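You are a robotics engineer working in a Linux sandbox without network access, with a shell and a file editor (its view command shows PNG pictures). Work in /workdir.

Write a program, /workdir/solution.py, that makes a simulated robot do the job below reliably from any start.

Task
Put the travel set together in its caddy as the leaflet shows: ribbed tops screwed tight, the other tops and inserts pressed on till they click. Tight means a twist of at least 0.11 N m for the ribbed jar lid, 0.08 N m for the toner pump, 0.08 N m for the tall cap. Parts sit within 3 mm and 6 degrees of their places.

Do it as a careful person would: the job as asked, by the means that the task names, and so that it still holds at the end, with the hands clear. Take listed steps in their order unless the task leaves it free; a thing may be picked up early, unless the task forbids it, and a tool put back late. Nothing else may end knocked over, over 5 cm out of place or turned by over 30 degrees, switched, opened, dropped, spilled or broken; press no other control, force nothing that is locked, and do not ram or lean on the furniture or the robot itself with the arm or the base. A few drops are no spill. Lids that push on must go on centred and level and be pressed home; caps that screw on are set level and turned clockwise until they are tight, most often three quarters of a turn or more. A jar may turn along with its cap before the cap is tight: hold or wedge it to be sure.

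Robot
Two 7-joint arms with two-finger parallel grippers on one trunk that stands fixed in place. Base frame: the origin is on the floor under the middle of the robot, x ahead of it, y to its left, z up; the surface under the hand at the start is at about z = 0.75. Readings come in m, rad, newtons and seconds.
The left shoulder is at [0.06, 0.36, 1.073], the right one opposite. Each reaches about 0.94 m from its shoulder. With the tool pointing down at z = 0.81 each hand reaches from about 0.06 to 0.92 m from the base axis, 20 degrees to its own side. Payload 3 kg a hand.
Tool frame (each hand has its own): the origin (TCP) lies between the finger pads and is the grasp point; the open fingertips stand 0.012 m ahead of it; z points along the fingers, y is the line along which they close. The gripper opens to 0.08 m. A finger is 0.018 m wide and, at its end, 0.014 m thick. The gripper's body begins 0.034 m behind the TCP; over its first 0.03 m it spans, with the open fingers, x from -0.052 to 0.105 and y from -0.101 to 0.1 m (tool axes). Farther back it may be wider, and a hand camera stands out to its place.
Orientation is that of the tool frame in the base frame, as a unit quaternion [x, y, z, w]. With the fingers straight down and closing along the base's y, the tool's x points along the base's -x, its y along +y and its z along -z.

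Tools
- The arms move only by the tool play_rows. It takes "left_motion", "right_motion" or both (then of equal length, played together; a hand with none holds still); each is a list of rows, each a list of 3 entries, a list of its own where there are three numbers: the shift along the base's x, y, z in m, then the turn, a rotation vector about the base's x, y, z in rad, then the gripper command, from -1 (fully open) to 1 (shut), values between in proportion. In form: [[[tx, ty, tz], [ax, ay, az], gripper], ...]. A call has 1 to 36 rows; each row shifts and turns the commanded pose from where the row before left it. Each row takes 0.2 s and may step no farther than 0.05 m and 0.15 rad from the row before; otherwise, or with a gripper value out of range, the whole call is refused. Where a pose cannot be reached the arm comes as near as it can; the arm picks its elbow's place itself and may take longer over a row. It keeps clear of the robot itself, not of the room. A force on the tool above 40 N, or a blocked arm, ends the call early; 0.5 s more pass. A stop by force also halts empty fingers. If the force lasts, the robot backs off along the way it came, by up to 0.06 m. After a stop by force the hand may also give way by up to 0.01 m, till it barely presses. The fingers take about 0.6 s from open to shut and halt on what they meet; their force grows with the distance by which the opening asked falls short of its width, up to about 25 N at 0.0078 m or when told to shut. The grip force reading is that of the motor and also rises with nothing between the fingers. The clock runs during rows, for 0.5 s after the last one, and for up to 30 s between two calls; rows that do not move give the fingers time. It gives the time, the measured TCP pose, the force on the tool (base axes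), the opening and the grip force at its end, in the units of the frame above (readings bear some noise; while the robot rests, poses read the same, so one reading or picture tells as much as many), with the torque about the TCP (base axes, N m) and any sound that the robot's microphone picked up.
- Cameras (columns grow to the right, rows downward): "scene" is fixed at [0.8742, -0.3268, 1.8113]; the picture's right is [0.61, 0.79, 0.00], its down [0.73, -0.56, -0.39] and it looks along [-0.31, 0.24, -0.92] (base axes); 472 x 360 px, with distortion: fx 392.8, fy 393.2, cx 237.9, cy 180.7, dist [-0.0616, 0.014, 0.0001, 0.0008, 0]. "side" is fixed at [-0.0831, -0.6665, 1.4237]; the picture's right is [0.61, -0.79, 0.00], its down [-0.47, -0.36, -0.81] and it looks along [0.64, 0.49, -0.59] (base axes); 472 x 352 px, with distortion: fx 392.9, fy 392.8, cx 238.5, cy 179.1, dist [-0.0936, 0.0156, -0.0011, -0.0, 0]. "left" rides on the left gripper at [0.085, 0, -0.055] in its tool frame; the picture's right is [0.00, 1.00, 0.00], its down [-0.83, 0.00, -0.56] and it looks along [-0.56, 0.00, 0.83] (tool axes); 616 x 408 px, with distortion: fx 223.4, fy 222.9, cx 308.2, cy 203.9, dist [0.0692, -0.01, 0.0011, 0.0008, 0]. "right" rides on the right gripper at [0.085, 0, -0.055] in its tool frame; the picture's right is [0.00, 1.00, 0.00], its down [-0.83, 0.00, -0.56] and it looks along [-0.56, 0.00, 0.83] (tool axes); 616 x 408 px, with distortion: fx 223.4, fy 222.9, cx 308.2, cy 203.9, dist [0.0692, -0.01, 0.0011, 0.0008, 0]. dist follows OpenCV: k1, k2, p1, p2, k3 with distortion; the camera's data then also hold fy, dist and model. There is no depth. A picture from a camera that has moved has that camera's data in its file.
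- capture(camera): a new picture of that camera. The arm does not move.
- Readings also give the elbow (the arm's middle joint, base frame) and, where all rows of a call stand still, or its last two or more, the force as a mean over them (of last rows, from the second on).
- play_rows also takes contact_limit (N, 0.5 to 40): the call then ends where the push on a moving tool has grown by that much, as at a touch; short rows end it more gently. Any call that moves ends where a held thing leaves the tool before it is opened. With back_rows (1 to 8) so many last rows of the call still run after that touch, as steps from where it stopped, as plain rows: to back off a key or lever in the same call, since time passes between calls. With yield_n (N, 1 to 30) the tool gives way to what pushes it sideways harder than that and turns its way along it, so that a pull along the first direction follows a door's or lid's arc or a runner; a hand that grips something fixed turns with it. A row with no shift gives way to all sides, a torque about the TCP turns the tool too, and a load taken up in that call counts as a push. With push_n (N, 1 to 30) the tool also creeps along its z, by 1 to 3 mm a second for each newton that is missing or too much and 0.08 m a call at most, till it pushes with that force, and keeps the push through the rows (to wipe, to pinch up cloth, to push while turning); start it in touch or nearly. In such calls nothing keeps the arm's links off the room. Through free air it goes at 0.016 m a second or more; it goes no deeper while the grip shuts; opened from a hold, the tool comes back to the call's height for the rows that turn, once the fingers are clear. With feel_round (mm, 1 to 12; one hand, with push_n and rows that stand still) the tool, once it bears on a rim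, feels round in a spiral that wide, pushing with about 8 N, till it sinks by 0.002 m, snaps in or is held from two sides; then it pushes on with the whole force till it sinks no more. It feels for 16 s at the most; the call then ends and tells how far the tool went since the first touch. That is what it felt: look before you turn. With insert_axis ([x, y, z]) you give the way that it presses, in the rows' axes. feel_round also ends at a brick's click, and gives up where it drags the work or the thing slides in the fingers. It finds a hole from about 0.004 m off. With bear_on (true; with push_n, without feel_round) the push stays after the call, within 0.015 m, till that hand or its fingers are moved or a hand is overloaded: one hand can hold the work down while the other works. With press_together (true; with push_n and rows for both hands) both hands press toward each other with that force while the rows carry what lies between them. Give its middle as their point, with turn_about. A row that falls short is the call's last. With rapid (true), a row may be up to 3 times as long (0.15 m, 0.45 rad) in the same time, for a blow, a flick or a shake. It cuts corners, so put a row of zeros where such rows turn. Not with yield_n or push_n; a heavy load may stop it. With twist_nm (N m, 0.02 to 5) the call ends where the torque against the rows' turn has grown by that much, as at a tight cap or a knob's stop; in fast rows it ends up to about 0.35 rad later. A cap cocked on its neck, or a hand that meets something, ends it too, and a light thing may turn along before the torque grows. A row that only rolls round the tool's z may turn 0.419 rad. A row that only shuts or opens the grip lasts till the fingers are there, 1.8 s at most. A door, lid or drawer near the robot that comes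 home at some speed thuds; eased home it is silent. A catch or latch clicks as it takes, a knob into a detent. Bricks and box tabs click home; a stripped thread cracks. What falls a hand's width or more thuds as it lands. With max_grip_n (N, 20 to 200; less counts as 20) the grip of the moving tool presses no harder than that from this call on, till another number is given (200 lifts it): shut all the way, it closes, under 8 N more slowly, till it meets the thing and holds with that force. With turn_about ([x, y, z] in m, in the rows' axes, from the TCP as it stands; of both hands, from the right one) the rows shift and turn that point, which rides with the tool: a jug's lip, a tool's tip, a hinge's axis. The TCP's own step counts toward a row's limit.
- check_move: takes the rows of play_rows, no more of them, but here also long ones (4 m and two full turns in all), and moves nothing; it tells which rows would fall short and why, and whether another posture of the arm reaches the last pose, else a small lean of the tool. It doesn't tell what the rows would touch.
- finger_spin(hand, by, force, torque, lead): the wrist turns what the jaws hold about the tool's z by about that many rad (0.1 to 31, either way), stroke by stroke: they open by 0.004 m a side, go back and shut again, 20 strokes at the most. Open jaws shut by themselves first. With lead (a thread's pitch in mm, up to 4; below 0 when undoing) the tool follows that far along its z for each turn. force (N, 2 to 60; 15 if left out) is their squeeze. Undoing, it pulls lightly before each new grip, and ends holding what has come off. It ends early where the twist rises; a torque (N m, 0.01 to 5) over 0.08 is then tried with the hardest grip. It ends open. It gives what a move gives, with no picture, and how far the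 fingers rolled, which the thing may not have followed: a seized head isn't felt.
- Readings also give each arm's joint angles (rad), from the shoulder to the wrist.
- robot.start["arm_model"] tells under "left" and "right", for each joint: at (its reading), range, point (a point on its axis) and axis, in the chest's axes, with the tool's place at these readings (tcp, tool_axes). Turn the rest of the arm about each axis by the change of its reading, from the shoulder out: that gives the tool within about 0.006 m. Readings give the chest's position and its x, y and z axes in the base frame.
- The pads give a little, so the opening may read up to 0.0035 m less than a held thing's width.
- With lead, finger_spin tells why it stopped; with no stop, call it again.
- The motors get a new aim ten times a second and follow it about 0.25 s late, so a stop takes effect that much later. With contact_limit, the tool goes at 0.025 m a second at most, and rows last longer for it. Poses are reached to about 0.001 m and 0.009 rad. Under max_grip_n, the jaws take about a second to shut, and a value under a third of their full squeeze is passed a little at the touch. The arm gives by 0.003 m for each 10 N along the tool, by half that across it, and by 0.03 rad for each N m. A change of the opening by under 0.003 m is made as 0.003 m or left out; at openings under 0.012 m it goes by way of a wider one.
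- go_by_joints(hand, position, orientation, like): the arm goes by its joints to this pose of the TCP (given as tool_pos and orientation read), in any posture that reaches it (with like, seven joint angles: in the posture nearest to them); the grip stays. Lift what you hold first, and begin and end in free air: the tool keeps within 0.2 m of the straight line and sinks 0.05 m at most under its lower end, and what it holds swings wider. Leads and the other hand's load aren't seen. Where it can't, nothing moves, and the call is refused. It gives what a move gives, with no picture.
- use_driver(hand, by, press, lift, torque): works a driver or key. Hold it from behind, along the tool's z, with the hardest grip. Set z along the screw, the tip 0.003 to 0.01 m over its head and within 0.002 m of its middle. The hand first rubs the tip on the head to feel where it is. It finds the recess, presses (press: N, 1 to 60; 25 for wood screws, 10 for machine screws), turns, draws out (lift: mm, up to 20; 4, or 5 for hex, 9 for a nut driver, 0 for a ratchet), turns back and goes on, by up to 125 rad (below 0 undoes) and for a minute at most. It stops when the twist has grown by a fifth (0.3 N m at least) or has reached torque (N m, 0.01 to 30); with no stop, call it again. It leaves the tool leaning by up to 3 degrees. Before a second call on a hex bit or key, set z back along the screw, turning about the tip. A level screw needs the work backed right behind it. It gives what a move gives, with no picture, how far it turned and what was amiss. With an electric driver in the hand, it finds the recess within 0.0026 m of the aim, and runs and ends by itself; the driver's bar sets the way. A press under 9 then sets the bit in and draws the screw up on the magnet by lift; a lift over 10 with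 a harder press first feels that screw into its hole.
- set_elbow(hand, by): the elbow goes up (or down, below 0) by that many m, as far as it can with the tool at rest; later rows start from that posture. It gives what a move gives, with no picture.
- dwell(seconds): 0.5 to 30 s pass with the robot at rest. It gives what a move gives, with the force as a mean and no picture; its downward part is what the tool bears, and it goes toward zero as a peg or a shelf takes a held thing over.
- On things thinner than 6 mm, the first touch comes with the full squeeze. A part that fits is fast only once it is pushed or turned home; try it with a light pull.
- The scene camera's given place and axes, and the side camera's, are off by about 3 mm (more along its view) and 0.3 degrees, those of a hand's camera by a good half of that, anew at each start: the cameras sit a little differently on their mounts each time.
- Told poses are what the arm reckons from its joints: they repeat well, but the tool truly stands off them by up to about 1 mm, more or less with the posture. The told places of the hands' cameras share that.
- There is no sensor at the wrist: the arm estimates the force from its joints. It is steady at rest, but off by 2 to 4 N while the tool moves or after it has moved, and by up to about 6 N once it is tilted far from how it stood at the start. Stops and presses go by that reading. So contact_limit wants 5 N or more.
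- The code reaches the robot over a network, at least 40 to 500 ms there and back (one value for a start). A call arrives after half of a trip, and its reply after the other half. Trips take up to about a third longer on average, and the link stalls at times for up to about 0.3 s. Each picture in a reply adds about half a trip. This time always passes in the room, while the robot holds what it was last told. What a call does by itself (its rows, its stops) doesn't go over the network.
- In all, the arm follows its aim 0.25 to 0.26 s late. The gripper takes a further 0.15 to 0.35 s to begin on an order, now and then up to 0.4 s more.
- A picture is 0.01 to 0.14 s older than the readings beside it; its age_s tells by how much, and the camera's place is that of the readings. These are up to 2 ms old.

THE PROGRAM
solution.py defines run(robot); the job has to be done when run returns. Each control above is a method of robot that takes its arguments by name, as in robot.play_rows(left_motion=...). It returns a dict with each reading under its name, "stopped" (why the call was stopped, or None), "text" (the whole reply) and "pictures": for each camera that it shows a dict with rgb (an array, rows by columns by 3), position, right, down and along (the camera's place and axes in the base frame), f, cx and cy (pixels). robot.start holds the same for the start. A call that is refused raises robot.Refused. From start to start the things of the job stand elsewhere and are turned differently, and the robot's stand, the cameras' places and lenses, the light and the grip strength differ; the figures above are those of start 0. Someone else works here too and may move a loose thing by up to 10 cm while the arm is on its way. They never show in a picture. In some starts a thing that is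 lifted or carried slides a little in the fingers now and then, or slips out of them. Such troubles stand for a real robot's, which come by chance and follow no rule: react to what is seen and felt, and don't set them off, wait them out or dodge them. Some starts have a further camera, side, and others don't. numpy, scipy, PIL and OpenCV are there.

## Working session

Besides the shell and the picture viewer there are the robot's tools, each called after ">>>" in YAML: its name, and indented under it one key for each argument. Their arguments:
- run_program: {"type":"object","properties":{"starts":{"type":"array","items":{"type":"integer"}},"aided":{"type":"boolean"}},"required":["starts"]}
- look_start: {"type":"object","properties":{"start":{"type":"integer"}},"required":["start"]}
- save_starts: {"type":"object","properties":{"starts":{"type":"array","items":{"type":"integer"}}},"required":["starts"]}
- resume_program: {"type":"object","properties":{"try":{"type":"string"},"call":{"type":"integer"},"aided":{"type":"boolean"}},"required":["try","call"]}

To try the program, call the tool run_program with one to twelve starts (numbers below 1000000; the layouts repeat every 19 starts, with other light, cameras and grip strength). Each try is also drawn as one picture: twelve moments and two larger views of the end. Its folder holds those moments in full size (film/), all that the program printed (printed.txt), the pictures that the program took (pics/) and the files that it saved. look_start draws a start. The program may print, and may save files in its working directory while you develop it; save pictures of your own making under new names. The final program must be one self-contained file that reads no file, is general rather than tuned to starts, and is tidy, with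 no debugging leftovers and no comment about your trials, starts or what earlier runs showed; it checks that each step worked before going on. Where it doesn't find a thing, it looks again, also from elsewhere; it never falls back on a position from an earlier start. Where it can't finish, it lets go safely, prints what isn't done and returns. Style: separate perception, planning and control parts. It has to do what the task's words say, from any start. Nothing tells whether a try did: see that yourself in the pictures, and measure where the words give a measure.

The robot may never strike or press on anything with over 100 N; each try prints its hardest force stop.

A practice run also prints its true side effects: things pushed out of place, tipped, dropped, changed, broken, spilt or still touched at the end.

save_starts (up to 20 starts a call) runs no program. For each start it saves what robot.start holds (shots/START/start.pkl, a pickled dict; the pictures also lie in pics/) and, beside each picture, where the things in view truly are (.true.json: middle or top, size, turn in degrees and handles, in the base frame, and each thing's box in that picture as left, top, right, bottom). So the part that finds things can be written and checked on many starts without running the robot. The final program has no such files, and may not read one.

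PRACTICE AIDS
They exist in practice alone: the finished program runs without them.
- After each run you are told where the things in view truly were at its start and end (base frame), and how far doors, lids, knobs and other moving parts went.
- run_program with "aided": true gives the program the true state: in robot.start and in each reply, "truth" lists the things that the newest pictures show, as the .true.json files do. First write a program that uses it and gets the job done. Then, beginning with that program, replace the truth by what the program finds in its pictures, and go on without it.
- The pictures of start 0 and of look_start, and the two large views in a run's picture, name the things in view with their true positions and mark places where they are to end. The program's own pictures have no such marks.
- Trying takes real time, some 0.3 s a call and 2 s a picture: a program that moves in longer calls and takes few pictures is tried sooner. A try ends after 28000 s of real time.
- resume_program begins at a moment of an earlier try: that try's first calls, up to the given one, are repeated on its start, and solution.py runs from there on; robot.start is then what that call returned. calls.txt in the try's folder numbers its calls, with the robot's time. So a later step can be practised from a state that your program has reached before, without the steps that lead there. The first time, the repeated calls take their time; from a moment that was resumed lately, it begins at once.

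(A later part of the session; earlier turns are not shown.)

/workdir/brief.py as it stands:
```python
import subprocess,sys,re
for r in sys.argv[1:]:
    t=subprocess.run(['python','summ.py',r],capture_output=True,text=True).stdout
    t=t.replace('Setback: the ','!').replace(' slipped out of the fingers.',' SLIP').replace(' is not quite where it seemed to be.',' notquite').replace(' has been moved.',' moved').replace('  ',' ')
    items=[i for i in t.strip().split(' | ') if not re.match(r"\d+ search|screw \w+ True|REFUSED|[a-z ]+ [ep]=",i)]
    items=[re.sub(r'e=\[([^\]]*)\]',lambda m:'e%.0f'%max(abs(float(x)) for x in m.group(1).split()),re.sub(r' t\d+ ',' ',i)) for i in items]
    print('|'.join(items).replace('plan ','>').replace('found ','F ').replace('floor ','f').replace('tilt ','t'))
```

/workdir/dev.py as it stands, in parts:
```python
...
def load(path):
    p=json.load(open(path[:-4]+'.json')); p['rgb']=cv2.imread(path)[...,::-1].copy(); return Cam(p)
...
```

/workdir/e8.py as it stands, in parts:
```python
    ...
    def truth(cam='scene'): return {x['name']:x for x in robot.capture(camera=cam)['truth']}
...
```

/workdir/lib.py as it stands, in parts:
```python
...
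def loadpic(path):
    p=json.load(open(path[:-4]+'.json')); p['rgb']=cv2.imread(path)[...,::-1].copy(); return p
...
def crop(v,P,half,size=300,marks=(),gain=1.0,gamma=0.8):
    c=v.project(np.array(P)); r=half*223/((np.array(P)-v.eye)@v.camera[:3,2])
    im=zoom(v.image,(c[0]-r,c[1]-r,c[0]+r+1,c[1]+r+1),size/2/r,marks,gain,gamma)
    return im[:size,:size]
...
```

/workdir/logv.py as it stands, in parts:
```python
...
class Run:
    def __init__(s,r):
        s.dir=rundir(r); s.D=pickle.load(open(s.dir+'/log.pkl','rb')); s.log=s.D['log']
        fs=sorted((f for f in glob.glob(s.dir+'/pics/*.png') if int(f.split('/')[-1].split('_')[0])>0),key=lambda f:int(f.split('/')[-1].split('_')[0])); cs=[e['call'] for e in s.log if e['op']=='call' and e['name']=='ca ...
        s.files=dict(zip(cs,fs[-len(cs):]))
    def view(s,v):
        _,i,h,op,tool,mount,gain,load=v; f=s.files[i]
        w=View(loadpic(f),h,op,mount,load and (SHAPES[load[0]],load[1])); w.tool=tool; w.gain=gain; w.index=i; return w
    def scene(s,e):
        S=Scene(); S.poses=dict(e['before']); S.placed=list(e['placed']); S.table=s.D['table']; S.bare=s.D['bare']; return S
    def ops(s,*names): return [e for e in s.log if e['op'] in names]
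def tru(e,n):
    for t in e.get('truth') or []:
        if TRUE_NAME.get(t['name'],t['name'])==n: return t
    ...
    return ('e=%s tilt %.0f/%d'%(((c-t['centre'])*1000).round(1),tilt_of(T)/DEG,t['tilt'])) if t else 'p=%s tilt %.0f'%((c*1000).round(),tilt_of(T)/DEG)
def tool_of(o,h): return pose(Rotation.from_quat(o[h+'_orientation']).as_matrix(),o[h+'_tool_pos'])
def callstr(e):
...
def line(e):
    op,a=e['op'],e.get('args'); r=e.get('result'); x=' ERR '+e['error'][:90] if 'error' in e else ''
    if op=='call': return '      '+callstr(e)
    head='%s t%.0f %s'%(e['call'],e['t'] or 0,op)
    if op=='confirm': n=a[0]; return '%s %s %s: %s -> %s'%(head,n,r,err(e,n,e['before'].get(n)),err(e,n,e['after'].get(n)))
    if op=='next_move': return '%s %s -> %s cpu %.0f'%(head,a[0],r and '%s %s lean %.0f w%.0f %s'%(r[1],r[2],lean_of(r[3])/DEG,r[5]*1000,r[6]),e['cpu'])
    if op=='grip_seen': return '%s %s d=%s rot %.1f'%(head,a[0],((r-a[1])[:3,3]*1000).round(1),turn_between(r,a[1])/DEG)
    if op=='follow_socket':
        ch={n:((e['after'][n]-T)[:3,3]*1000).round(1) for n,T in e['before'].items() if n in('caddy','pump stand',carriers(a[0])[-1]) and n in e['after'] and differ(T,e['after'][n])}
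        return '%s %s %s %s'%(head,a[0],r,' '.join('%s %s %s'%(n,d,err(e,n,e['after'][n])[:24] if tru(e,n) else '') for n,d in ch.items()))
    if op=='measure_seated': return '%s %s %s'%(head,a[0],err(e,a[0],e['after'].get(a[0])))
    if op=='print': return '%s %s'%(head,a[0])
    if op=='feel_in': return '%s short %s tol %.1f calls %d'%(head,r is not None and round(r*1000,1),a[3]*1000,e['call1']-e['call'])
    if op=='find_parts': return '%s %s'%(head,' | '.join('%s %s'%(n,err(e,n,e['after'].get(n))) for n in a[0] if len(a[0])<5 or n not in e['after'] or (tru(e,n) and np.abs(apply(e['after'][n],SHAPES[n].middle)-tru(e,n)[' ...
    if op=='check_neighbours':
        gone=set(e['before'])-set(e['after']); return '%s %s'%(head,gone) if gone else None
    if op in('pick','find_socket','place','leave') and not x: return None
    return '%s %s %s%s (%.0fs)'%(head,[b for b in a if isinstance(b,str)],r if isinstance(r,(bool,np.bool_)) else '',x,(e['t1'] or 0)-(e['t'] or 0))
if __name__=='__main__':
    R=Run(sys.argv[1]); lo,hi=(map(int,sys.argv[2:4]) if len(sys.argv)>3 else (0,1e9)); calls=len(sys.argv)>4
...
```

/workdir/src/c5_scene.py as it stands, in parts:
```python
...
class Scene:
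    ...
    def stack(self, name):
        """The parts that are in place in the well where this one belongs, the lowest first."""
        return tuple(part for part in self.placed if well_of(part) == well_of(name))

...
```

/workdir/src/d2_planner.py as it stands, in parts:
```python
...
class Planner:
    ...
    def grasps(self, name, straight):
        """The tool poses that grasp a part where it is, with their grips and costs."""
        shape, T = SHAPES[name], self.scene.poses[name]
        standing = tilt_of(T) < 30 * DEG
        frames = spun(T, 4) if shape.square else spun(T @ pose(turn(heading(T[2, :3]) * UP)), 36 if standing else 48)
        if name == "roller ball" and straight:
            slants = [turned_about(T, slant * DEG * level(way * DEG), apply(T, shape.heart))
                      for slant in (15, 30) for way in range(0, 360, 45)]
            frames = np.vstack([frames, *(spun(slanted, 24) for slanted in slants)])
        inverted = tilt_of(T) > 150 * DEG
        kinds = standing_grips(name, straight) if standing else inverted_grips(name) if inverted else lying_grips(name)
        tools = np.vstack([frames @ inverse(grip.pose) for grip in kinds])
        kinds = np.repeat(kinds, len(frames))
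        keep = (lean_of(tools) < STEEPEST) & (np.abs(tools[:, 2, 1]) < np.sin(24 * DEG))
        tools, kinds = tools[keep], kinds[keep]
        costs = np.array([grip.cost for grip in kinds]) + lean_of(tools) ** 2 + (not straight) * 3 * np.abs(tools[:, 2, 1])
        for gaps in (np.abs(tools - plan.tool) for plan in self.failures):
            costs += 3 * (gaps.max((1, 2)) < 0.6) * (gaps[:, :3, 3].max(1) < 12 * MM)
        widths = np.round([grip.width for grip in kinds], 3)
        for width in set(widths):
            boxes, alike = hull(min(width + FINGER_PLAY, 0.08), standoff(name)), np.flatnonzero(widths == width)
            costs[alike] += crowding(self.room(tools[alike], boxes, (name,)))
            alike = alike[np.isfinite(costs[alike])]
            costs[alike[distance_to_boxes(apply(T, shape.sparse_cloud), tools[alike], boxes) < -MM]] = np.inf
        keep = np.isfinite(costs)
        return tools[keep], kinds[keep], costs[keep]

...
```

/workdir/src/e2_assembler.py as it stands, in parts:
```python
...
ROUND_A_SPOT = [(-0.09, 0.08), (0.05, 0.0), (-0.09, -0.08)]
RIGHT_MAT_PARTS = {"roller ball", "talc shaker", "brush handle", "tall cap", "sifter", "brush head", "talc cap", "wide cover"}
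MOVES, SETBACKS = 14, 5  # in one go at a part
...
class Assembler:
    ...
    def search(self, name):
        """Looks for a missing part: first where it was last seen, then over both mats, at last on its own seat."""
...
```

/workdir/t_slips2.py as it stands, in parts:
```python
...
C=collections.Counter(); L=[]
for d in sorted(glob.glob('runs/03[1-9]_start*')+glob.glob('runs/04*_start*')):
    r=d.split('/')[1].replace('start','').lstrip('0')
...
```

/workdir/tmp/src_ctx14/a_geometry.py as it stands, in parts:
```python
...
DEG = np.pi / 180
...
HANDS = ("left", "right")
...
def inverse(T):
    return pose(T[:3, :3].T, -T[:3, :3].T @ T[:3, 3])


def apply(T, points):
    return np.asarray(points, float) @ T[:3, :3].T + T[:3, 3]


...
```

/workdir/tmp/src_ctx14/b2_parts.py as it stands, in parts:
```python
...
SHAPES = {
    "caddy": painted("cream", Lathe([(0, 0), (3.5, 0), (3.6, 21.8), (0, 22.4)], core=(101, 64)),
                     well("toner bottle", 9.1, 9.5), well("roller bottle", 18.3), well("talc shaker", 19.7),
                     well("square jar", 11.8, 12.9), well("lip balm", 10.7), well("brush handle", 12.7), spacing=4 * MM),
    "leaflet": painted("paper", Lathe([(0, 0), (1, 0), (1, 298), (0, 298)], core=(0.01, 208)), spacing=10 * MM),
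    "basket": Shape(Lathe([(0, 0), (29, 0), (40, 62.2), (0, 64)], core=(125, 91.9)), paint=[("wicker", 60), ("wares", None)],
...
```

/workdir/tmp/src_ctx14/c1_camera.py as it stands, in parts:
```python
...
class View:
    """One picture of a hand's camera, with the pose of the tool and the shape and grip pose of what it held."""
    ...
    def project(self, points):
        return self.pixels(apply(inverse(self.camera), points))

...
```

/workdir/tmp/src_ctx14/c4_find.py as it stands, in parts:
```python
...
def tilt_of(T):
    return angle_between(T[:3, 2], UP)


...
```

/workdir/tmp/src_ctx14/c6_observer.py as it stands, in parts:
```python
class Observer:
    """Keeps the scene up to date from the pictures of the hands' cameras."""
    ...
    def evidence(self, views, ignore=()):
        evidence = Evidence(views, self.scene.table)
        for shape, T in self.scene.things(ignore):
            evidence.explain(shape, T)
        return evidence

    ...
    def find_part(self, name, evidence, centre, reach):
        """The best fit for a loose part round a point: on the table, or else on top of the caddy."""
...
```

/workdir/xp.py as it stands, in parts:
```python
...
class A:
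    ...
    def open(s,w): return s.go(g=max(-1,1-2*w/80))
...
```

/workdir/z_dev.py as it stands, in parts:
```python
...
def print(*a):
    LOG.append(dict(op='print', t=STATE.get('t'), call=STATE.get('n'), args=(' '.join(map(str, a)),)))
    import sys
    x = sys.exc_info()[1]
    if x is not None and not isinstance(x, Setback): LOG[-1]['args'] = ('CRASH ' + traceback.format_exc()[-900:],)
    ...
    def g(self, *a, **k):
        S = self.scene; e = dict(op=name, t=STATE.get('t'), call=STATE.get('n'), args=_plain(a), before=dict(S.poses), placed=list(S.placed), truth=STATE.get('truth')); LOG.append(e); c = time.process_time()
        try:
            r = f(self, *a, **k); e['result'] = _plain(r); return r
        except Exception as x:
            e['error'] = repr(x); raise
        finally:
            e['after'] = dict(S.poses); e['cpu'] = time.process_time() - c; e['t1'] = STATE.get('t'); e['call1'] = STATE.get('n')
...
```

```bash
cd /workdir && cat > t_slips3.py <<'E'
from logv import *
for d in sorted(glob.glob('runs/03[1-9]_start*')):
    r=d.split('/')[1].replace('start','').lstrip('0')
    if r in ('33_44','33_46') or r.startswith(('37','39')) or not glob.glob(d+'/log.pkl'): continue
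    L=pickle.load(open(d+'/log.pkl','rb'))['log']
    for i,e in enumerate(L):
        if e['op']=='print' and 'slipped' in e['args'][0]:
            n=e['args'][0][13:].split(' slipped')[0]
            c=[x for x in L[:i] if x['op']=='call' and 'reply' in x][-1]; pk=[x for x in L[:i] if x['op']=='pick'][-1]; h=pk['args'][0][2]
            p=np.array(c['reply'][h+'_tool_pos']); cad=pk['before']['caddy']; loc=apply(inverse(cad),p)
            fp=[x for x in L[i:] if x['op']=='find_parts' and n in x['after']]; T=fp[0]['after'][n] if fp else None
            ball=pk['before'].get('roller ball')
            print(r,n,'call+%d'%(c['call']-pk['call1']),'moved %.0f z%.0f'%(1000*np.linalg.norm((p-pk['args'][0][3][:3,3])[:2]),p[2]*1000),'caddy gap %.0f'%(1000*(np.abs(loc[:2])-[.105,.068]).max()),'-> %.0f t%.0f z%.0f'%(1000*np.linalg.norm((T[:3,3]-p)[:2]),tilt_of(T)/DEG,apply(T,SHAPES[n].cloud)[:,2].min()*1000) if T is not None else None,'ball %.0f'%(1000*np.linalg.norm((ball[:3,3]-p)[:2])) if ball is not None else '')
    del L
E
python t_slips3.py
```

```text
31_3 toner bottle call+1 moved 71 z897 caddy gap 140 -> 87 t90 z756 ball 428
31_7 brush handle call+1 moved 66 z846 caddy gap 77 -> 52 t90 z756 ball 12
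33_13 lip balm call+1 moved 88 z840 caddy gap 43 -> 78 t0 z756 ball 321
33_13 square jar call+1 moved 70 z840 caddy gap 40 -> 6 t10 z750 ball 327
33_3 talc shaker call+1 moved 108 z852 caddy gap -13 -> 99 t0 z755 ball 68
33_3 toner pump call+17 moved 134 z930 caddy gap 225 None ball 344
33_39 tall cap call+1 moved 152 z906 caddy gap 56 -> 14 t90 z750 ball 157
34_13 square jar call+1 moved 75 z842 caddy gap 35 -> 12 t0 z756 ball 322
34_3 roller bottle call+1 moved 364 z854 caddy gap -3 -> 68 t38 z773 ball 77
34_40 cream refill call+0 moved 1 z824 caddy gap 113 -> 0 t0 z756 ball 458
34_54 talc shaker call+1 moved 183 z853 caddy gap 60 -> 81 t0 z756 ball 120
34_54 sifter call+0 moved 1 z796 caddy gap 156 -> 1 t0 z756 ball 113
35_3 talc shaker call+2 moved 42 z939 caddy gap 47 -> 47 t90 z750 ball 98
35_58 roller bottle call+0 moved 0 z822 caddy gap -15 -> 23 t90 z774 ball 384
35_58 roller bottle call+1 moved 1 z925 caddy gap 159 -> 16 t90 z751 ball 575
35_62 ball holder call+1 moved 181 z896 caddy gap -3 -> 54 t0 z750 ball 286
35_68 brush handle call+1 moved 165 z847 caddy gap 195 -> 75 t90 z756 ball 131
38_58 jar lid call+0 moved 1 z794 caddy gap 121 -> 2 t0 z756 ball 522
38_62 balm cap call+1 moved 337 z876 caddy gap 48 -> 65 t0 z756 ball 307
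38_62 sifter call+1 moved 164 z878 caddy gap -5 -> 48 t0 z750 ball 125
38_65 balm cap call+1 moved 123 z892 caddy gap 174 -> 39 t0 z756 ball 458
38_73 wide cover call+1 moved 5 z883 caddy gap 303 -> 6 t0 z751 ball 249
38_73 wide cover call+1 moved 360 z883 caddy gap -48 -> 71 t90 z750 ball 187
38_80 wide cover call+1 moved 124 z884 caddy gap 200 -> 58 t0 z751 ball 108
```

```bash
cd /workdir && python brief.py 41_5 41_14 41_11 41_18 | cut -c1-3000; cat pic.py | head -30
```

```text
== 41_5 grip 34: 42 !brush handle has slid in the fingers.|42 put_aside ('right',)|98 !square jar SLIP|104 F square jar e1 t0/0|133 heard thud|134 !brush head SLIP|140 F brush head p=[ 567. -489. 768.] t0|173 feel cream refill short -2.2 x1|188 !wide cover SLIP|194 F wide cover p=[ 630. -331. 763.] t14|206 feel wide cover short 14.7 x27|241 feel wide cover short 14.6 x27|271 !wide cover does not go in.|271 put_aside ('right',)|290 feel wide cover short 15.2 x27|318 !wide cover is upside down.|318 put_aside ('right',)|325 >wide cover: fw32|329 !wide cover notquite|329 >wide cover: fw32|343 grip_seen wide cover d=[-19.  0.  19.3] rot 0.0|348 >wide cover: fw32|359 grip_seen wide cover d=[ 1.6 -0.1 -1.6] rot 0.0|381 >balm cap: fw20|474 !talc shaker SLIP|480 F talc shaker e0 t0/0|492 feel talc shaker short 0.1 x3|511 feel roller bottle short 0.3 x3|576 >toner pump: fw3|585 heard thud|586 !left hand did not get through.|586 put_aside ('left',)|593 >toner pump: stand w27|601 !toner pump notquite|601 >toner pump: stand w27|700 heard thud|701 !roller ball SLIP|707 F roller ball none|717 F roller ball none|728 F roller ball none|733 measure_seated roller ball e48 t0/90|738 !roller ball notquite|738 >roller ball: toner bottle with the toner pump fw27|824 feel tall cap short -0.0 x3|863 feel narrow cover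 short -1.0 x3
== 41_14 grip 23: 38 !brush handle SLIP|44 F brush handle e1 t90/91|44 >brush handle: fw23|50 confirm brush handle True: e1 t90/91 -> e7 t90/91|50 !brush handle notquite|50 >brush handle: fw23|55 confirm brush handle True: e7 t90/91 -> e5 t90/91|60 grip_seen brush handle d=[-23.1 -0.1 10.9] rot 37.6|73 confirm brush handle True: e33 t0/90 -> e7 t90/90|73 !brush handle notquite|73 >brush handle: fw23|78 !brush handle notquite|78 >brush handle: fw23|83 confirm brush handle True: e1 t90/90 -> e7 t90/90|83 !brush handle notquite|110 >brush handle: fw23|170 heard thud|171 !square jar SLIP|177 F square jar e1 t0/0|226 feel cream refill short -2.1 x1|239 heard thud|240 !wide cover SLIP|246 F wide cover p=[ 552. -415. 764.] t2|329 >talc shaker: roller ball fw20|338 !roller ball SLIP|344 F roller ball none|354 F roller ball none|367 F roller ball e672 t0/147|381 feel talc shaker short 21.9 x27|413 grip_seen talc shaker d=[ 0.2 0. 21.1] rot 0.1|425 F roller ball e763 t0/147|456 !toner bottle SLIP|462 F toner bottle e1 t35/35|462 >toner bottle: fw35|512 !sifter SLIP|518 F sifter none|530 F sifter none|543 F sifter none|560 >ball holder: fw26|588 feel ball holder short 0.7 x3|596 >toner pump: stand w27|623 !toner pump SLIP|629 F toner pump e1 t90/89|629 >toner pump: fw27|647 >toner pump: stand w27|720 F roller ball none|730 F roller ball e672 t0/147|756 F roller ball none|768 F roller ball none|781 F roller ball e1085 t0/147|785 confirm roller ball False: e1085 t0/147 -> none|785 !roller ball moved|791 F roller ball none|801 F roller ball none|814 F roller ball e1 t0/147|826 feel roller ball short -2.2 x1|856 !tall cap SLIP|862 F tall cap e1 t0/0|915 feel narrow cover short 2.0 x1
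== 41_11 grip 45: 27 >brush handle: fw23|56 feel brush handle short -0.4 x3|73 !lip balm SLIP|80 F lip balm e2 t0/0|172 >balm cap: fw20|181 >balm cap: fw20|204 heard thud|205 !balm cap SLIP|211 F balm cap e1 t0/180|215 !balm cap notquite|215 >balm cap: fw20|229 >balm cap: fw20|372 heard thud|373 !sifter SLIP|379 F sifter p=[ 514. -285. 763.] t0|416 >toner pump: stand w27|444 feel toner pump short -0.0 x3|592 grip_seen narrow cover d=[ 1.6 -0. -1.6] rot 0.0|593 feel narrow cover short 0.7 x3
== 41_18 grip 27: 58 feel lip balm short 0.3 x3|78 !square jar SLIP|84 F square jar e2 t33/28|84 >square jar: fw47|149 feel cream refill short -2.4 x1|333 >toner pump: stand w27|341 heard thud|342 !toner pump SLIP|348 F toner pump e1 t90/90|348 >toner pump: shove w96|361 F toner pump e1 t90/89|361 >toner pump: shove w66|374 F toner pump e0 t90/88|374 >toner pump: fw3|390 >toner pump: stand w27|505 heard thud|506 !pump button SLIP|512 F pump button e1 t21/90|512 >pump button: fw18|517 !pump button notquite|517 >pump button: fw17|522 >pump button: fw17|539 >pump button: fw17|588 grip_seen tall cap d=[ 0.6 -0. -0.3] rot 4.9|589 feel tall cap short 1.9 x1|648 feel narrow cover short -0.5 x3
"""python pic.py RUN call call ... [k=scale] : sheet of the pictures taken at those calls"""
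from logv import *
R=Run(sys.argv[1]); cs=[int(a) for a in sys.argv[2:] if a.isdigit()]; opt=dict(a.split('=') for a in sys.argv[2:] if '=' in a)
ims=[]
for c in cs:
    im=cv2.imread(R.files[c])
    if 'box' in opt: x0,y0,x1,y1=map(int,opt['box'].split(',')); im=im[y0:y1,x0:x1]
    im=cv2.resize(im,None,fx=float(opt.get('k',1)),fy=float(opt.get('k',1)),interpolation=cv2.INTER_CUBIC)
    im=(255*(im/255.)**float(opt.get('g',0.8))).astype(np.uint8); cv2.putText(im,str(c),(5,18),0,0.6,(0,255,255),2); ims.append(im)
n=int(opt.get('n',2)); ims+=[0*ims[0]]*(-len(ims)%n)
cv2.imwrite('tmp/a.png',np.vstack([np.hstack(ims[i:i+n]) for i in range(0,len(ims),n)]))
```

```bash
cd /workdir && sed -n 76,181p src/c3_search.py; sed -n 148,176p src/c4_find.py; cat logv.py | head -50
```

```text
    wood = cv2.morphologyEx((total > 0).astype(np.uint8), cv2.MORPH_OPEN, np.ones((5, 5)))
    return cv2.approxPolyDP(cv2.convexHull(grid[wood > 0].astype(np.float32)), 4 * MM, True)[:, 0].astype(float)


class Evidence:
    """What some pictures say about where a thing is, beyond what the table and the known things explain."""

    def __init__(self, views, table, ground=("wood", "mat")):
        self.views = views
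        self.ground = [STRAY + sum(likeness(view.tones, material) for material in ground) for view in views]
        self.depth = [view_depth(view) for view in views]
        self.unclaimed = [looks_onto(view, table).astype(np.float32) for view in views]

    def explain(self, shape, T):
        """Takes a known thing into account: it claims the pixels that look like it and hides what is behind it."""
        cloud = apply(T, shape.cloud)
        for view, ground, depth, unclaimed in zip(self.views, self.ground, self.depth, self.unclaimed):
            ahead = (cloud - view.eye) @ view.camera[:3, 2] > 10 * MM
            if ahead.sum() < 3:
                continue
            outline = cv2.convexHull(np.round(view.project(cloud[ahead])).astype(np.int32))
            inside = cv2.dilate(cv2.fillConvexPoly(np.zeros(depth.shape, np.uint8), outline, 1), np.ones((3, 3))) > 0
            if inside.any():
                own = sum(likeness(view.tones[inside][None], material)[0] for material, _ in shape.paint)
                unclaimed[inside] *= 3 * own < ground[inside]
                away = np.linalg.norm(apply(T, shape.heart) - view.eye) + max(0.0, 2 * (shape.reach - 50 * MM))
                depth[inside] = np.minimum(depth[inside], away + 0.5 * shape.half_width)

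    def votes(self, shape):
        """For each view and material of the shape: from -1 (ground) to 1 (that material) for each pixel.

        Stray colours say nothing against a mat, since things stand on it."""
        found = [np.array([likeness(view.tones, material) for material, _ in shape.paint]) for view in self.views]
        if shape is SHAPES["mat"]:
            found = [own + STRAY for own in found]
        return [np.minimum((own - ground) / (own + ground), unclaimed)
                for own, ground, unclaimed in zip(found, self.ground, self.unclaimed)]

    def lookup(self, k, points):
        """The pixels of points in view k, whether they are in sight, and the unit vectors to its eye."""
        view, depth = self.views[k], self.depth[k]
        pixels = (view.project(points) + 0.5).astype(np.int32)
        u, v = np.clip(pixels[..., 0], 0, depth.shape[1] - 1), np.clip(pixels[..., 1], 0, depth.shape[0] - 1)
        sight = view.eye - points
        away = np.sqrt(np.einsum("...i,...i", sight, sight))
        return u, v, away < depth[v, u], sight / away[..., None]

    def score(self, shape, votes, R, hearts, swell=1.0):
        """For poses given by axes and hearts: the votes summed over the outline's area, and that area in sight.

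        Both are means over the views, in units of the shape's mean outline area."""
        points, normals, areas, coats = shape.sparse_skin
        turns = R.transpose(0, 2, 1)
        points, normals = hearts[:, None] + swell * (points - shape.heart) @ turns, normals @ turns
        total, seen = 0, 0
        for k, vote in enumerate(votes):
            u, v, visible, sight = self.lookup(k, points)
            weights = np.maximum(np.einsum("npi,npi->np", normals, sight), 0) * visible * areas
            total, seen = total + (weights * vote[coats, v, u]).sum(1), seen + weights.sum(1)
        scale = 4 * swell ** 2 / areas.sum() / len(votes)
        return total * scale, seen * scale

    def spots(self, shape, votes, area, heights, count):
        """How strongly and where the shape's colours gather within the area (a convex polygon), the best first."""
        cell = max(4 * MM, shape.half_width / 12)
        grid, within = raster(area, cell, 2 * shape.half_width)
        size = 2 * int(0.7 * shape.half_width / cell) + 1
        best = np.full(grid.shape[:2], -1.0)
        for height in heights:
            total, seen = 0, 0
            for k, vote in enumerate(votes):
                u, v, visible, _ = self.lookup(k, np.dstack([grid, np.full(grid.shape[:2], height)]))
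                total, seen = total + vote[:, v, u].max(0) * visible, seen + visible
            mean = total / (seen + 0.25 * len(votes))
            best = np.maximum(best, cv2.blur(mean, (size, size)) - np.maximum(cv2.blur(mean, (3 * size, 3 * size)) + 0.2, 0))
        found, best = [], np.where(within, best, -2)
        while not found or (len(found) < count and best.max() > max(found[0][0] - 0.7, -0.4)):
            peak = np.unravel_index(best.argmax(), best.shape)
            found.append((best[peak], grid[peak]))
            best[np.linalg.norm(grid - grid[peak], axis=2) < 1.5 * shape.half_width] = -2
        return found


def resting_heights(shape, R):
    """How high the shape's heart is above its lowest point, for each of the axes R."""
    return -(R[:, 2] @ (shape.cloud - shape.heart).T).min(1)


def climb(evidence, shape, votes, R, places, floors, tumbling, random):
    """Improves poses by trial and error, keeping ever fewer of them. Each rests on a floor between those two heights."""
    places = np.c_[places, np.full(len(places), np.mean(floors))]
    twists = [0.25, 0.25, 0.35] if tumbling else [0, 0, 0.15]
    stages = (60, 6, 1.0), (16, 12, 1.0), (10, 14, 0.7), (6, 16, 0.5), (5, 20, 0.3), (4, 20, 0.2), (4, 20, 0.1)
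    for keep, trials, reach in stages:
        n = min(keep, len(R))
        noise = random.normal(size=(n, trials, 6)) * reach * (np.arange(trials) > 0)[:, None]
        R = turn((noise[..., 3:] * twists).reshape(-1, 3)) @ np.repeat(R[:n], trials, 0)
        places = (places[:n, None] + noise[..., :3] * [0.3 * shape.half_width, 0.3 * shape.half_width, 4 * MM]).reshape(-1, 3)
        places[:, 2] = np.clip(places[:, 2], *floors)
        scores = evidence.score(shape, votes, R, places + np.outer(resting_heights(shape, R), UP))[0].reshape(n, trials)
        chosen = (np.arange(n) * trials + scores.argmax(1))[np.argsort(-scores.max(1))]
        R, places = R[chosen], places[chosen]
    hearts = places + np.outer(resting_heights(shape, R), UP)
    return [pose(axes, heart - axes @ shape.heart) for axes, heart in zip(R, hearts)]



def find_loose(name, evidence, area, floors, others, slabs, random):
    """Finds a part that stands, leans or lies within the area, on a floor between those two heights."""
    shape = SHAPES[name]
    votes = evidence.votes(shape)

    def rated(T):
        fit = judged(evidence, shape, votes, fit_loose(shape, T, evidence.views, others, slabs))
        fit.worth -= unrest(shape, fit.pose, slabs) / (10 * MM) + 0.2 * (tilt_of(fit.pose) > 105 * DEG)
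        return fit

    spins = [turn(spin * DEG * UP) for spin in ([0, 30, 60] if shape.square else [0])]
    fits, heights = [], floors[0] + np.array([shape.heart[2], shape.half_width])
    for rank, (strength, spot) in enumerate(evidence.spots(shape, votes, area, heights, 12)):
        best = max([fit.worth for fit in fits], default=0)
        if best > CONVINCING and (rank > 2 or strength < 0.1):
            break
        here = [rated(T) for T in candidates(evidence, shape, votes, [spot], floors, spins, False, random)[:2]]
        if max(fit.worth for fit in here) < PLAIN:
            here += [rated(T) for T in candidates(evidence, shape, votes, [spot], floors, attitudes(shape), True, random)[:3]]
        fits += here
    best = max(fits, key=lambda fit: fit.worth)
    if tilt_of(best.pose) < 45 * DEG:
        return best
    other = rated(flipped(shape, best.pose))
    return other if other.worth > best.worth or shape.clear and not lies(best.pose) else best


from lib import *
use('a_','b1','b2','b3','b4','b5','c1','c2','c3','c4','c5','c6','d1','d2')
def rundir(r):
    if '_' in str(r):
        a,b=str(r).split('_'); return f'/workdir/runs/{int(a):03d}_start{b}'
    return glob.glob(f'/workdir/runs/{int(r):03d}_start*')[0]
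class Run:
    def __init__(s,r):
        s.dir=rundir(r); s.D=pickle.load(open(s.dir+'/log.pkl','rb')); s.log=s.D['log']
        fs=sorted((f for f in glob.glob(s.dir+'/pics/*.png') if int(f.split('/')[-1].split('_')[0])>0),key=lambda f:int(f.split('/')[-1].split('_')[0])); cs=[e['call'] for e in s.log if e['op']=='call' and e['name']=='capture']
        s.files=dict(zip(cs,fs[-len(cs):]))
    def view(s,v):
        _,i,h,op,tool,mount,gain,load=v; f=s.files[i]
        w=View(loadpic(f),h,op,mount,load and (SHAPES[load[0]],load[1])); w.tool=tool; w.gain=gain; w.index=i; return w
    def scene(s,e):
        S=Scene(); S.poses=dict(e['before']); S.placed=list(e['placed']); S.table=s.D['table']; S.bare=s.D['bare']; return S
    def ops(s,*names): return [e for e in s.log if e['op'] in names]
def tru(e,n):
    for t in e.get('truth') or []:
        if TRUE_NAME.get(t['name'],t['name'])==n: return t
def err(e,n,T):
    t=tru(e,n)
    if T is None: return 'none'
    c=apply(T,SHAPES[n].middle)
    return ('e=%s tilt %.0f/%d'%(((c-t['centre'])*1000).round(1),tilt_of(T)/DEG,t['tilt'])) if t else 'p=%s tilt %.0f'%((c*1000).round(),tilt_of(T)/DEG)
def tool_of(o,h): return pose(Rotation.from_quat(o[h+'_orientation']).as_matrix(),o[h+'_tool_pos'])
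def callstr(e):
    k=e['k']; o=e.get('reply')
    if o is None: return 'REFUSED %s %s'%(e['name'],e.get('refused'))
    if e['name']=='capture': return '%d capture'%e['call']
    h=k.get('hand') or ('left' if 'left_motion' in k else 'right'); T=tool_of(o,h); r=k.get(h+'_motion',[])
    return '%d t%.0f %s %s n%d d=%s %s-> %s yaw %.0f lean %.1f F=%s Mz %.2f w%.1f g%.0f %s %s'%(e['call'],o['time_s'],e['name'][:4],h[0],len(r),(np.sum([x[0] for x in r],0)*1000).round(1) if r else '',' '.join('%s=%s'%(a[:5],b) for a,b in k.items() if a in('contact_limit','push_n','twist_nm')),(T[:3,3]*1000).round(1),heading(-T[:3,0])/DEG,lean_of(T)/DEG,np.round(o[h+'_wrist_force']).astype(int),o[h+'_torque'][2],o[h+'_width']*1000,o[h+'_grasp_force'],(o['stopped'] or '')[:40],o.get('heard',''))
def line(e):
    op,a=e['op'],e.get('args'); r=e.get('result'); x=' ERR '+e['error'][:90] if 'error' in e else ''
    if op=='call': return '      '+callstr(e)
    head='%s t%.0f %s'%(e['call'],e['t'] or 0,op)
    if op=='confirm': n=a[0]; return '%s %s %s: %s -> %s'%(head,n,r,err(e,n,e['before'].get(n)),err(e,n,e['after'].get(n)))
    if op=='next_move': return '%s %s -> %s cpu %.0f'%(head,a[0],r and '%s %s lean %.0f w%.0f %s'%(r[1],r[2],lean_of(r[3])/DEG,r[5]*1000,r[6]),e['cpu'])
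    if op=='grip_seen': return '%s %s d=%s rot %.1f'%(head,a[0],((r-a[1])[:3,3]*1000).round(1),turn_between(r,a[1])/DEG)
    if op=='follow_socket':
        ch={n:((e['after'][n]-T)[:3,3]*1000).round(1) for n,T in e['before'].items() if n in('caddy','pump stand',carriers(a[0])[-1]) and n in e['after'] and differ(T,e['after'][n])}
        return '%s %s %s %s'%(head,a[0],r,' '.join('%s %s %s'%(n,d,err(e,n,e['after'][n])[:24] if tru(e,n) else '') for n,d in ch.items()))
    if op=='measure_seated': return '%s %s %s'%(head,a[0],err(e,a[0],e['after'].get(a[0])))
    if op=='print': return '%s %s'%(head,a[0])
    if op=='feel_in': return '%s short %s tol %.1f calls %d'%(head,r is not None and round(r*1000,1),a[3]*1000,e['call1']-e['call'])
    if op=='find_parts': return '%s %s'%(head,' | '.join('%s %s'%(n,err(e,n,e['after'].get(n))) for n in a[0] if len(a[0])<5 or n not in e['after'] or (tru(e,n) and np.abs(apply(e['after'][n],SHAPES[n].middle)-tru(e,n)['centre']).max()>0.003)))
    if op=='check_neighbours':
        gone=set(e['before'])-set(e['after']); return '%s %s'%(head,gone) if gone else None
    if op in('pick','find_socket','place','leave') and not x: return None
    return '%s %s %s%s (%.0fs)'%(head,[b for b in a if isinstance(b,str)],r if isinstance(r,(bool,np.bool_)) else '',x,(e['t1'] or 0)-(e['t'] or 0))
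```

```bash
cd /workdir && cat > crops.py <<'E'
"""python crops.py RUN:call:x,y,z:half ... : crops of the views of the find_parts event at that call"""
from logv import *
rows=[]
for a in sys.argv[1:]:
    r,call,P,half=a.split(':'); R=Run(r); P=np.array(eval(P))/1000; ims=[]
    for c in sorted(R.files):
        if int(call)-7<=c<=int(call):
            f=R.files[c]; h=f[:-4].split('_')[-1]
            if h in HANDS:
                v=View(loadpic(f),h,0.08); im=cv2.resize(np.ascontiguousarray(crop(v,P,float(half)/1000,300)[...,::-1]),(300,300)); cv2.putText(im,'%s %d'%(r,c),(3,14),0,0.5,(0,255,255),2); ims.append(im)
    rows.append(np.hstack((ims[-3:]+[np.zeros((300,300,3),np.uint8)]*3)[:3]))
rows+=[0*rows[0]]*(len(rows)%2)
cv2.imwrite('tmp/a.png',np.vstack([np.hstack(rows[i:i+2]) for i in range(0,len(rows),2)]))
E
python crops.py 41_16:444:625,-20,810:70 41_3:485:480,-130,800:90 41_8:468:560,-110,790:100 41_8:724:560,-110,790:100 41_5:707:620,-180,790:90 41_14:344:600,-200,770:140
```

```text
(no output)
```

View /workdir/tmp/a.png

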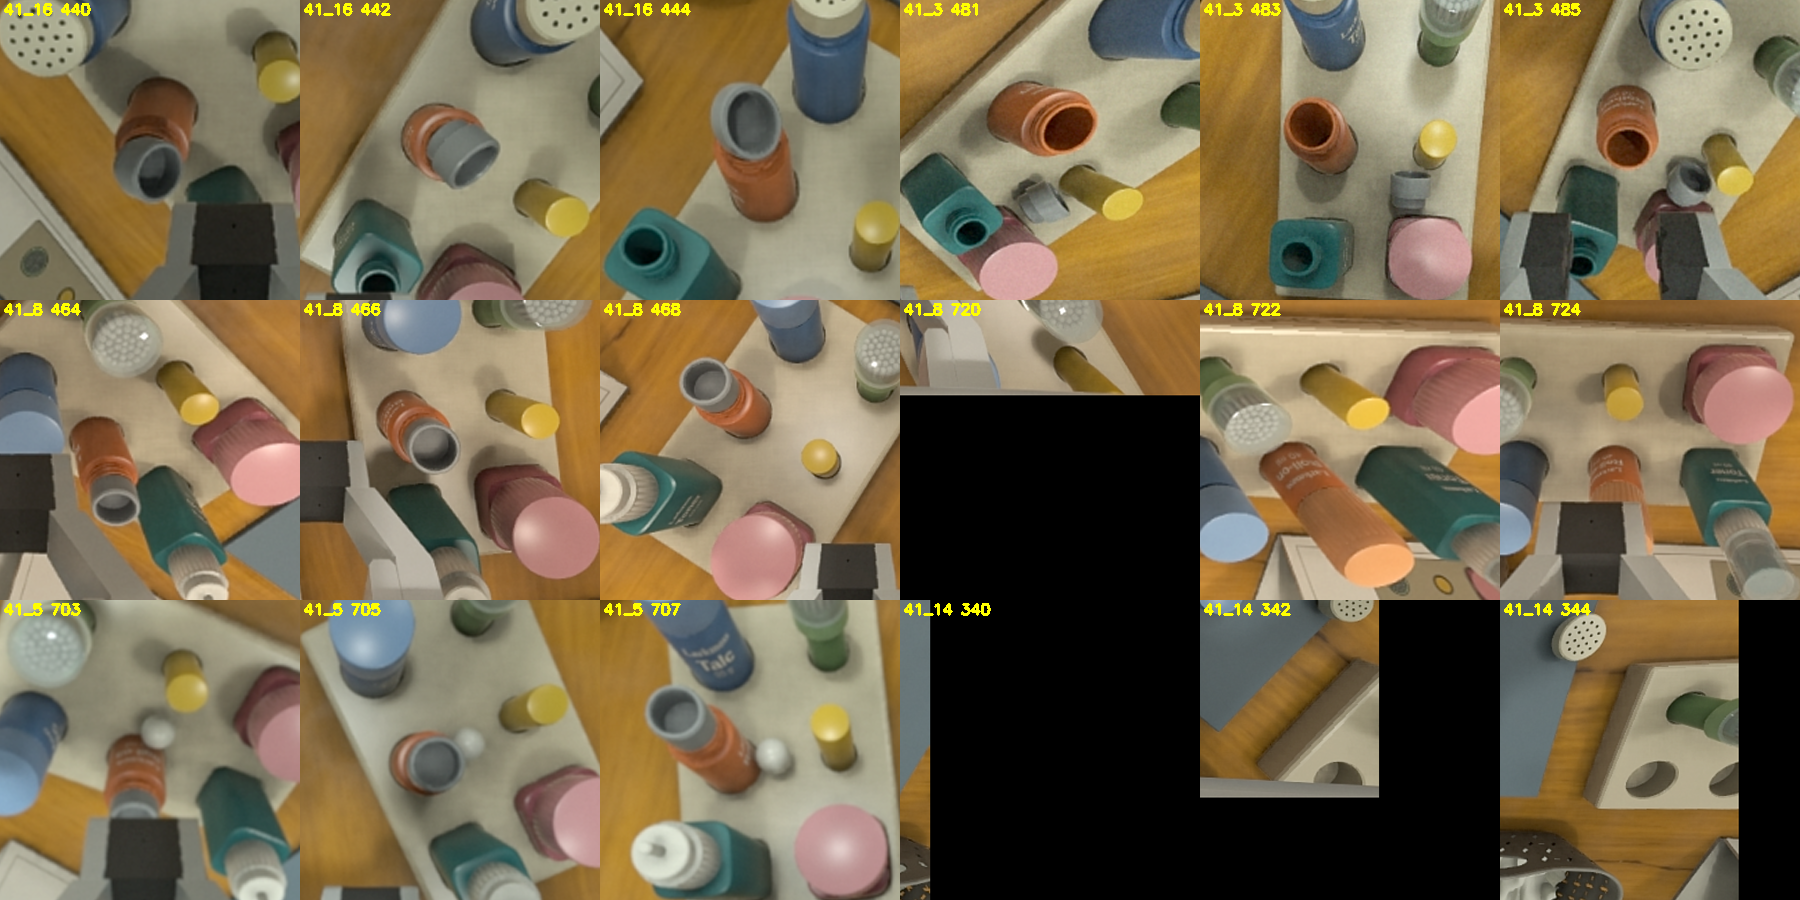

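```bash
cd /workdir && cat > t_srch.py <<'E'
"""re-runs find_part on the search events of the given runs; prints worth and error"""
from logv import *
import collections
KNOWN={('41_8','talc cap'):(582,-199,826)}
def events(r,cap=7):
    R=Run(r); n=collections.Counter()
    for e in R.ops('find_parts'):
        names=e['args'][0]
        if len(names)>2: continue
        name=names[0]; t=tru(e,name); truth=np.array(t['centre']) if t else None
        if (r,name) in KNOWN and e['call']<1100: truth=np.array(KNOWN[r,name])/1000
        if ' with ' in name: continue
        n[name]+=1
        if n[name]<=cap: yield R,e,name,truth
def one(R,e,name,truth):
    S=R.scene(e); S.poses.pop(name,None); O=Observer(S); views=[R.view(v) for v in e['args'][1]]; centre,reach=e['args'][2:4]; t0=time.time()
    fit=O.find_part(name,views,centre,reach) if 'views' in Observer.find_part.__code__.co_varnames[:3] else O.find_part(name,O.evidence(views,(name,)),centre,reach)
    c=apply(fit.pose,SHAPES[name].middle); err=np.linalg.norm(c-truth)*1000 if truth is not None else -1
    near=truth is not None and np.abs(truth-centre)[:2].max()<reach and truth[2]>0.7
    return '%s %d %s %s w%.2f s%.2f err %.0f %s t%.0f cpu %.0f'%(R.dir[-11:].replace('start','').strip('/0s'),e['call'],name,'IN' if near else '?' if truth is None else 'out',fit.worth,fit.support,err,(c*1000).round().astype(int),tilt_of(fit.pose)/DEG,time.time()-t0)
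if __name__=='__main__':
    for r in sys.argv[1:]:
        for x in events(r): print(one(*x),flush=True)
E
export OMP_NUM_THREADS=1 OPENBLAS_NUM_THREADS=1; (timeout 560 python t_srch.py 41_0 41_5 41_8 41_11 41_18 > tmp/s1 2>&1 & timeout 560 python t_srch.py 41_3 41_14 41_16 > tmp/s2 2>&1; wait); cat tmp/s1 tmp/s2 > tmp/srch_old; python - <<'E'
import re
L=[l.strip() for l in open('/workdir/tmp/srch_old')]
ok=[l for l in L if re.search(r' err [0-4] ',l)]
print('true:',' '.join(sorted('%s:%s'%(re.search(r' w(-?[\d.]+)',l).group(1),l.split()[3][:5]) for l in ok)))
for l in L:
    if l not in ok: print(l[:-6])
E
```

```text
true: 1.58:cover 1.72:shake 1.78:pump 1.78:pump 1.86:shake 1.87:balm 1.87:pump 1.92:balm 2.01:butto 2.04:jar 2.05:handl 2.30:cap
41_ 168 wide cover ? w1.69 s0.82 err -1 [ 575 -370  763] t0
41_ 241 jar lid IN w0.63 s0.42 err 18 [ 545 -100  786] t0
41_ 253 jar lid out w0.87 s0.48 err 18 [552 -81 795] t41
41_ 264 jar lid IN w0.39 s0.30 err 424 [882 163 761] t0
41_ 526 talc cap ? w1.77 s0.77 err -1 [ 669 -291  761] t0
41_ 532 roller ball out w0.76 s0.46 err 921 [ 727 -212  760] t67
41_ 542 roller ball out w0.68 s0.48 err 896 [ 635 -161  780] t101
41_ 553 roller ball out w1.01 s0.74 err 906 [ 632 -108  780] t70
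41_ 611 roller ball out w0.76 s0.43 err 915 [ 716 -209  760] t90
41_ 621 roller ball out w0.50 s0.29 err 1052 [ 805 -742  761] t75
41_ 632 roller ball out w0.81 s0.77 err 875 [ 566 -109  779] t0
41_ 696 roller ball out w0.79 s0.36 err 934 [ 751 -216  760] t90
Traceback (most recent call 
File "/workdir/t_srch.py", line 23, in <m
for x in events(r): print(one(*x),flush
~~~
File "/workdir/t_srch.py", line 10, in 
name=names[0]; t=tru(e,name); truth=np.array(t['centre']) if t els
~~
IndexError: list index out of
41_3 353 roller ball out w1.29 s0.86 err 1305 [482 -19 782] t0
41_3 363 roller ball out w0.75 s0.29 err 1192 [ 826 -624  760] t0
41_3 374 roller ball out w1.04 s0.69 err 1511 [510 254 767] t0
41_3 485 ball holder IN w1.05 s0.70 err 163 [ 653 -224  763] t90
41_3 495 ball holder IN w1.41 s0.94 err 70 [ 578 -170  782] t0
41_3 505 ball holder IN w0.76 s0.56 err 100 [ 478 -220  785] t90
41_3 515 ball holder IN w1.28 s0.92 err 37 [533 -95 780] t2
41_3 526 ball holder IN w0.68 s0.44 err 386 [507 255 766] t0
41_3 551 ball holder IN w1.23 s0.83 err 253 [ 676 -330  760] t0
41_3 608 roller ball out w0.63 s0.46 err 1180 [ 461 -195  782] t90
41_3 618 roller ball out w0.52 s0.39 err 1187 [ 508 -218  782] t0
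41_3 629 roller ball out w0.93 s0.69 err 1389 [688 -20 760] t90
41_3 639 ball holder out w0.83 s0.65 err 426 [594 289 766] t68
41_3 840 talc cap ? w2.01 s0.75 err -1 [ 529 -481  767] t0
41_3 890 talc cap ? w1.91 s0.79 err -1 [ 540 -537  767] t0
41_3 1216 roller ball out w0.82 s0.52 err 1303 [ 709 -180  760] t0
Traceback (most recent call 
File "/workdir/t_srch.py", line 23, in <m
for x in events(r): print(one(*x),flush
~~~
File "/workdir/t_srch.py", line 10, in 
name=names[0]; t=tru(e,name); truth=np.array(t['centre']) if t els
~~
IndexError: list index out of
```

```bash
cd /workdir && cat > t_x.py <<'E'
from logv import *
ims=[]
for r in ('41_0','41_3','41_5','41_11','41_14','41_18'):
    R=Run(r); e=R.ops('find_fixtures')[1]; V=[R.view(v) for v in e['args'][0]]; M=e['after']['right mat']
    V=[v for v in V if v.hand=='right']; g=np.stack(np.meshgrid(np.arange(0.6,-0.25,-0.002),np.arange(0.25,-0.75,-0.002),indexing='ij'),-1); P=apply(M,np.dstack([g,np.zeros(g.shape[:2])]).reshape(-1,3)).reshape(*g.shape[:2],3)
    v=V[0]; px=v.project(P).astype(np.float32); im=cv2.remap(cv2.imread(R.files[v.index]),px[...,0],px[...,1],1)
    for a in np.arange(-0.2,0.6,0.1): cv2.line(im,(0,int((0.6-a)/0.002)),(499,int((0.6-a)/0.002)),(0,255,255),1)
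    for a in np.arange(-0.7,0.25,0.1): cv2.line(im,(int((0.25-a)/0.002),0),(int((0.25-a)/0.002),424),(0,255,255),1)
    cv2.circle(im,(125,300),4,(0,0,255),-1); ims.append(im); print(r,(M[:2,3]*1000).round(),((e['after']['basket']-M)[:2,3]*1000).round(),(v.eye-M[:3,3]).round(2))
cv2.imwrite('tmp/a.png',np.vstack([np.hstack(ims[:3]),np.hstack(ims[3:])]))
E
python t_x.py
```

```text
41_0 [ 547. -453.] [319.  58.] [-0.21  0.13  0.42]
41_3 [ 475. -404.] [343.  56.] [-0.13  0.08  0.42]
41_5 [ 587. -475.] [331.  81.] [-0.25  0.16  0.42]
41_11 [ 544. -355.] [325.  60.] [-0.2   0.04  0.42]
41_14 [ 545. -406.] [323.  58.] [-0.2   0.09  0.42]
41_18 [ 544. -355.] [322.  60.] [-0.2   0.04  0.42]
```

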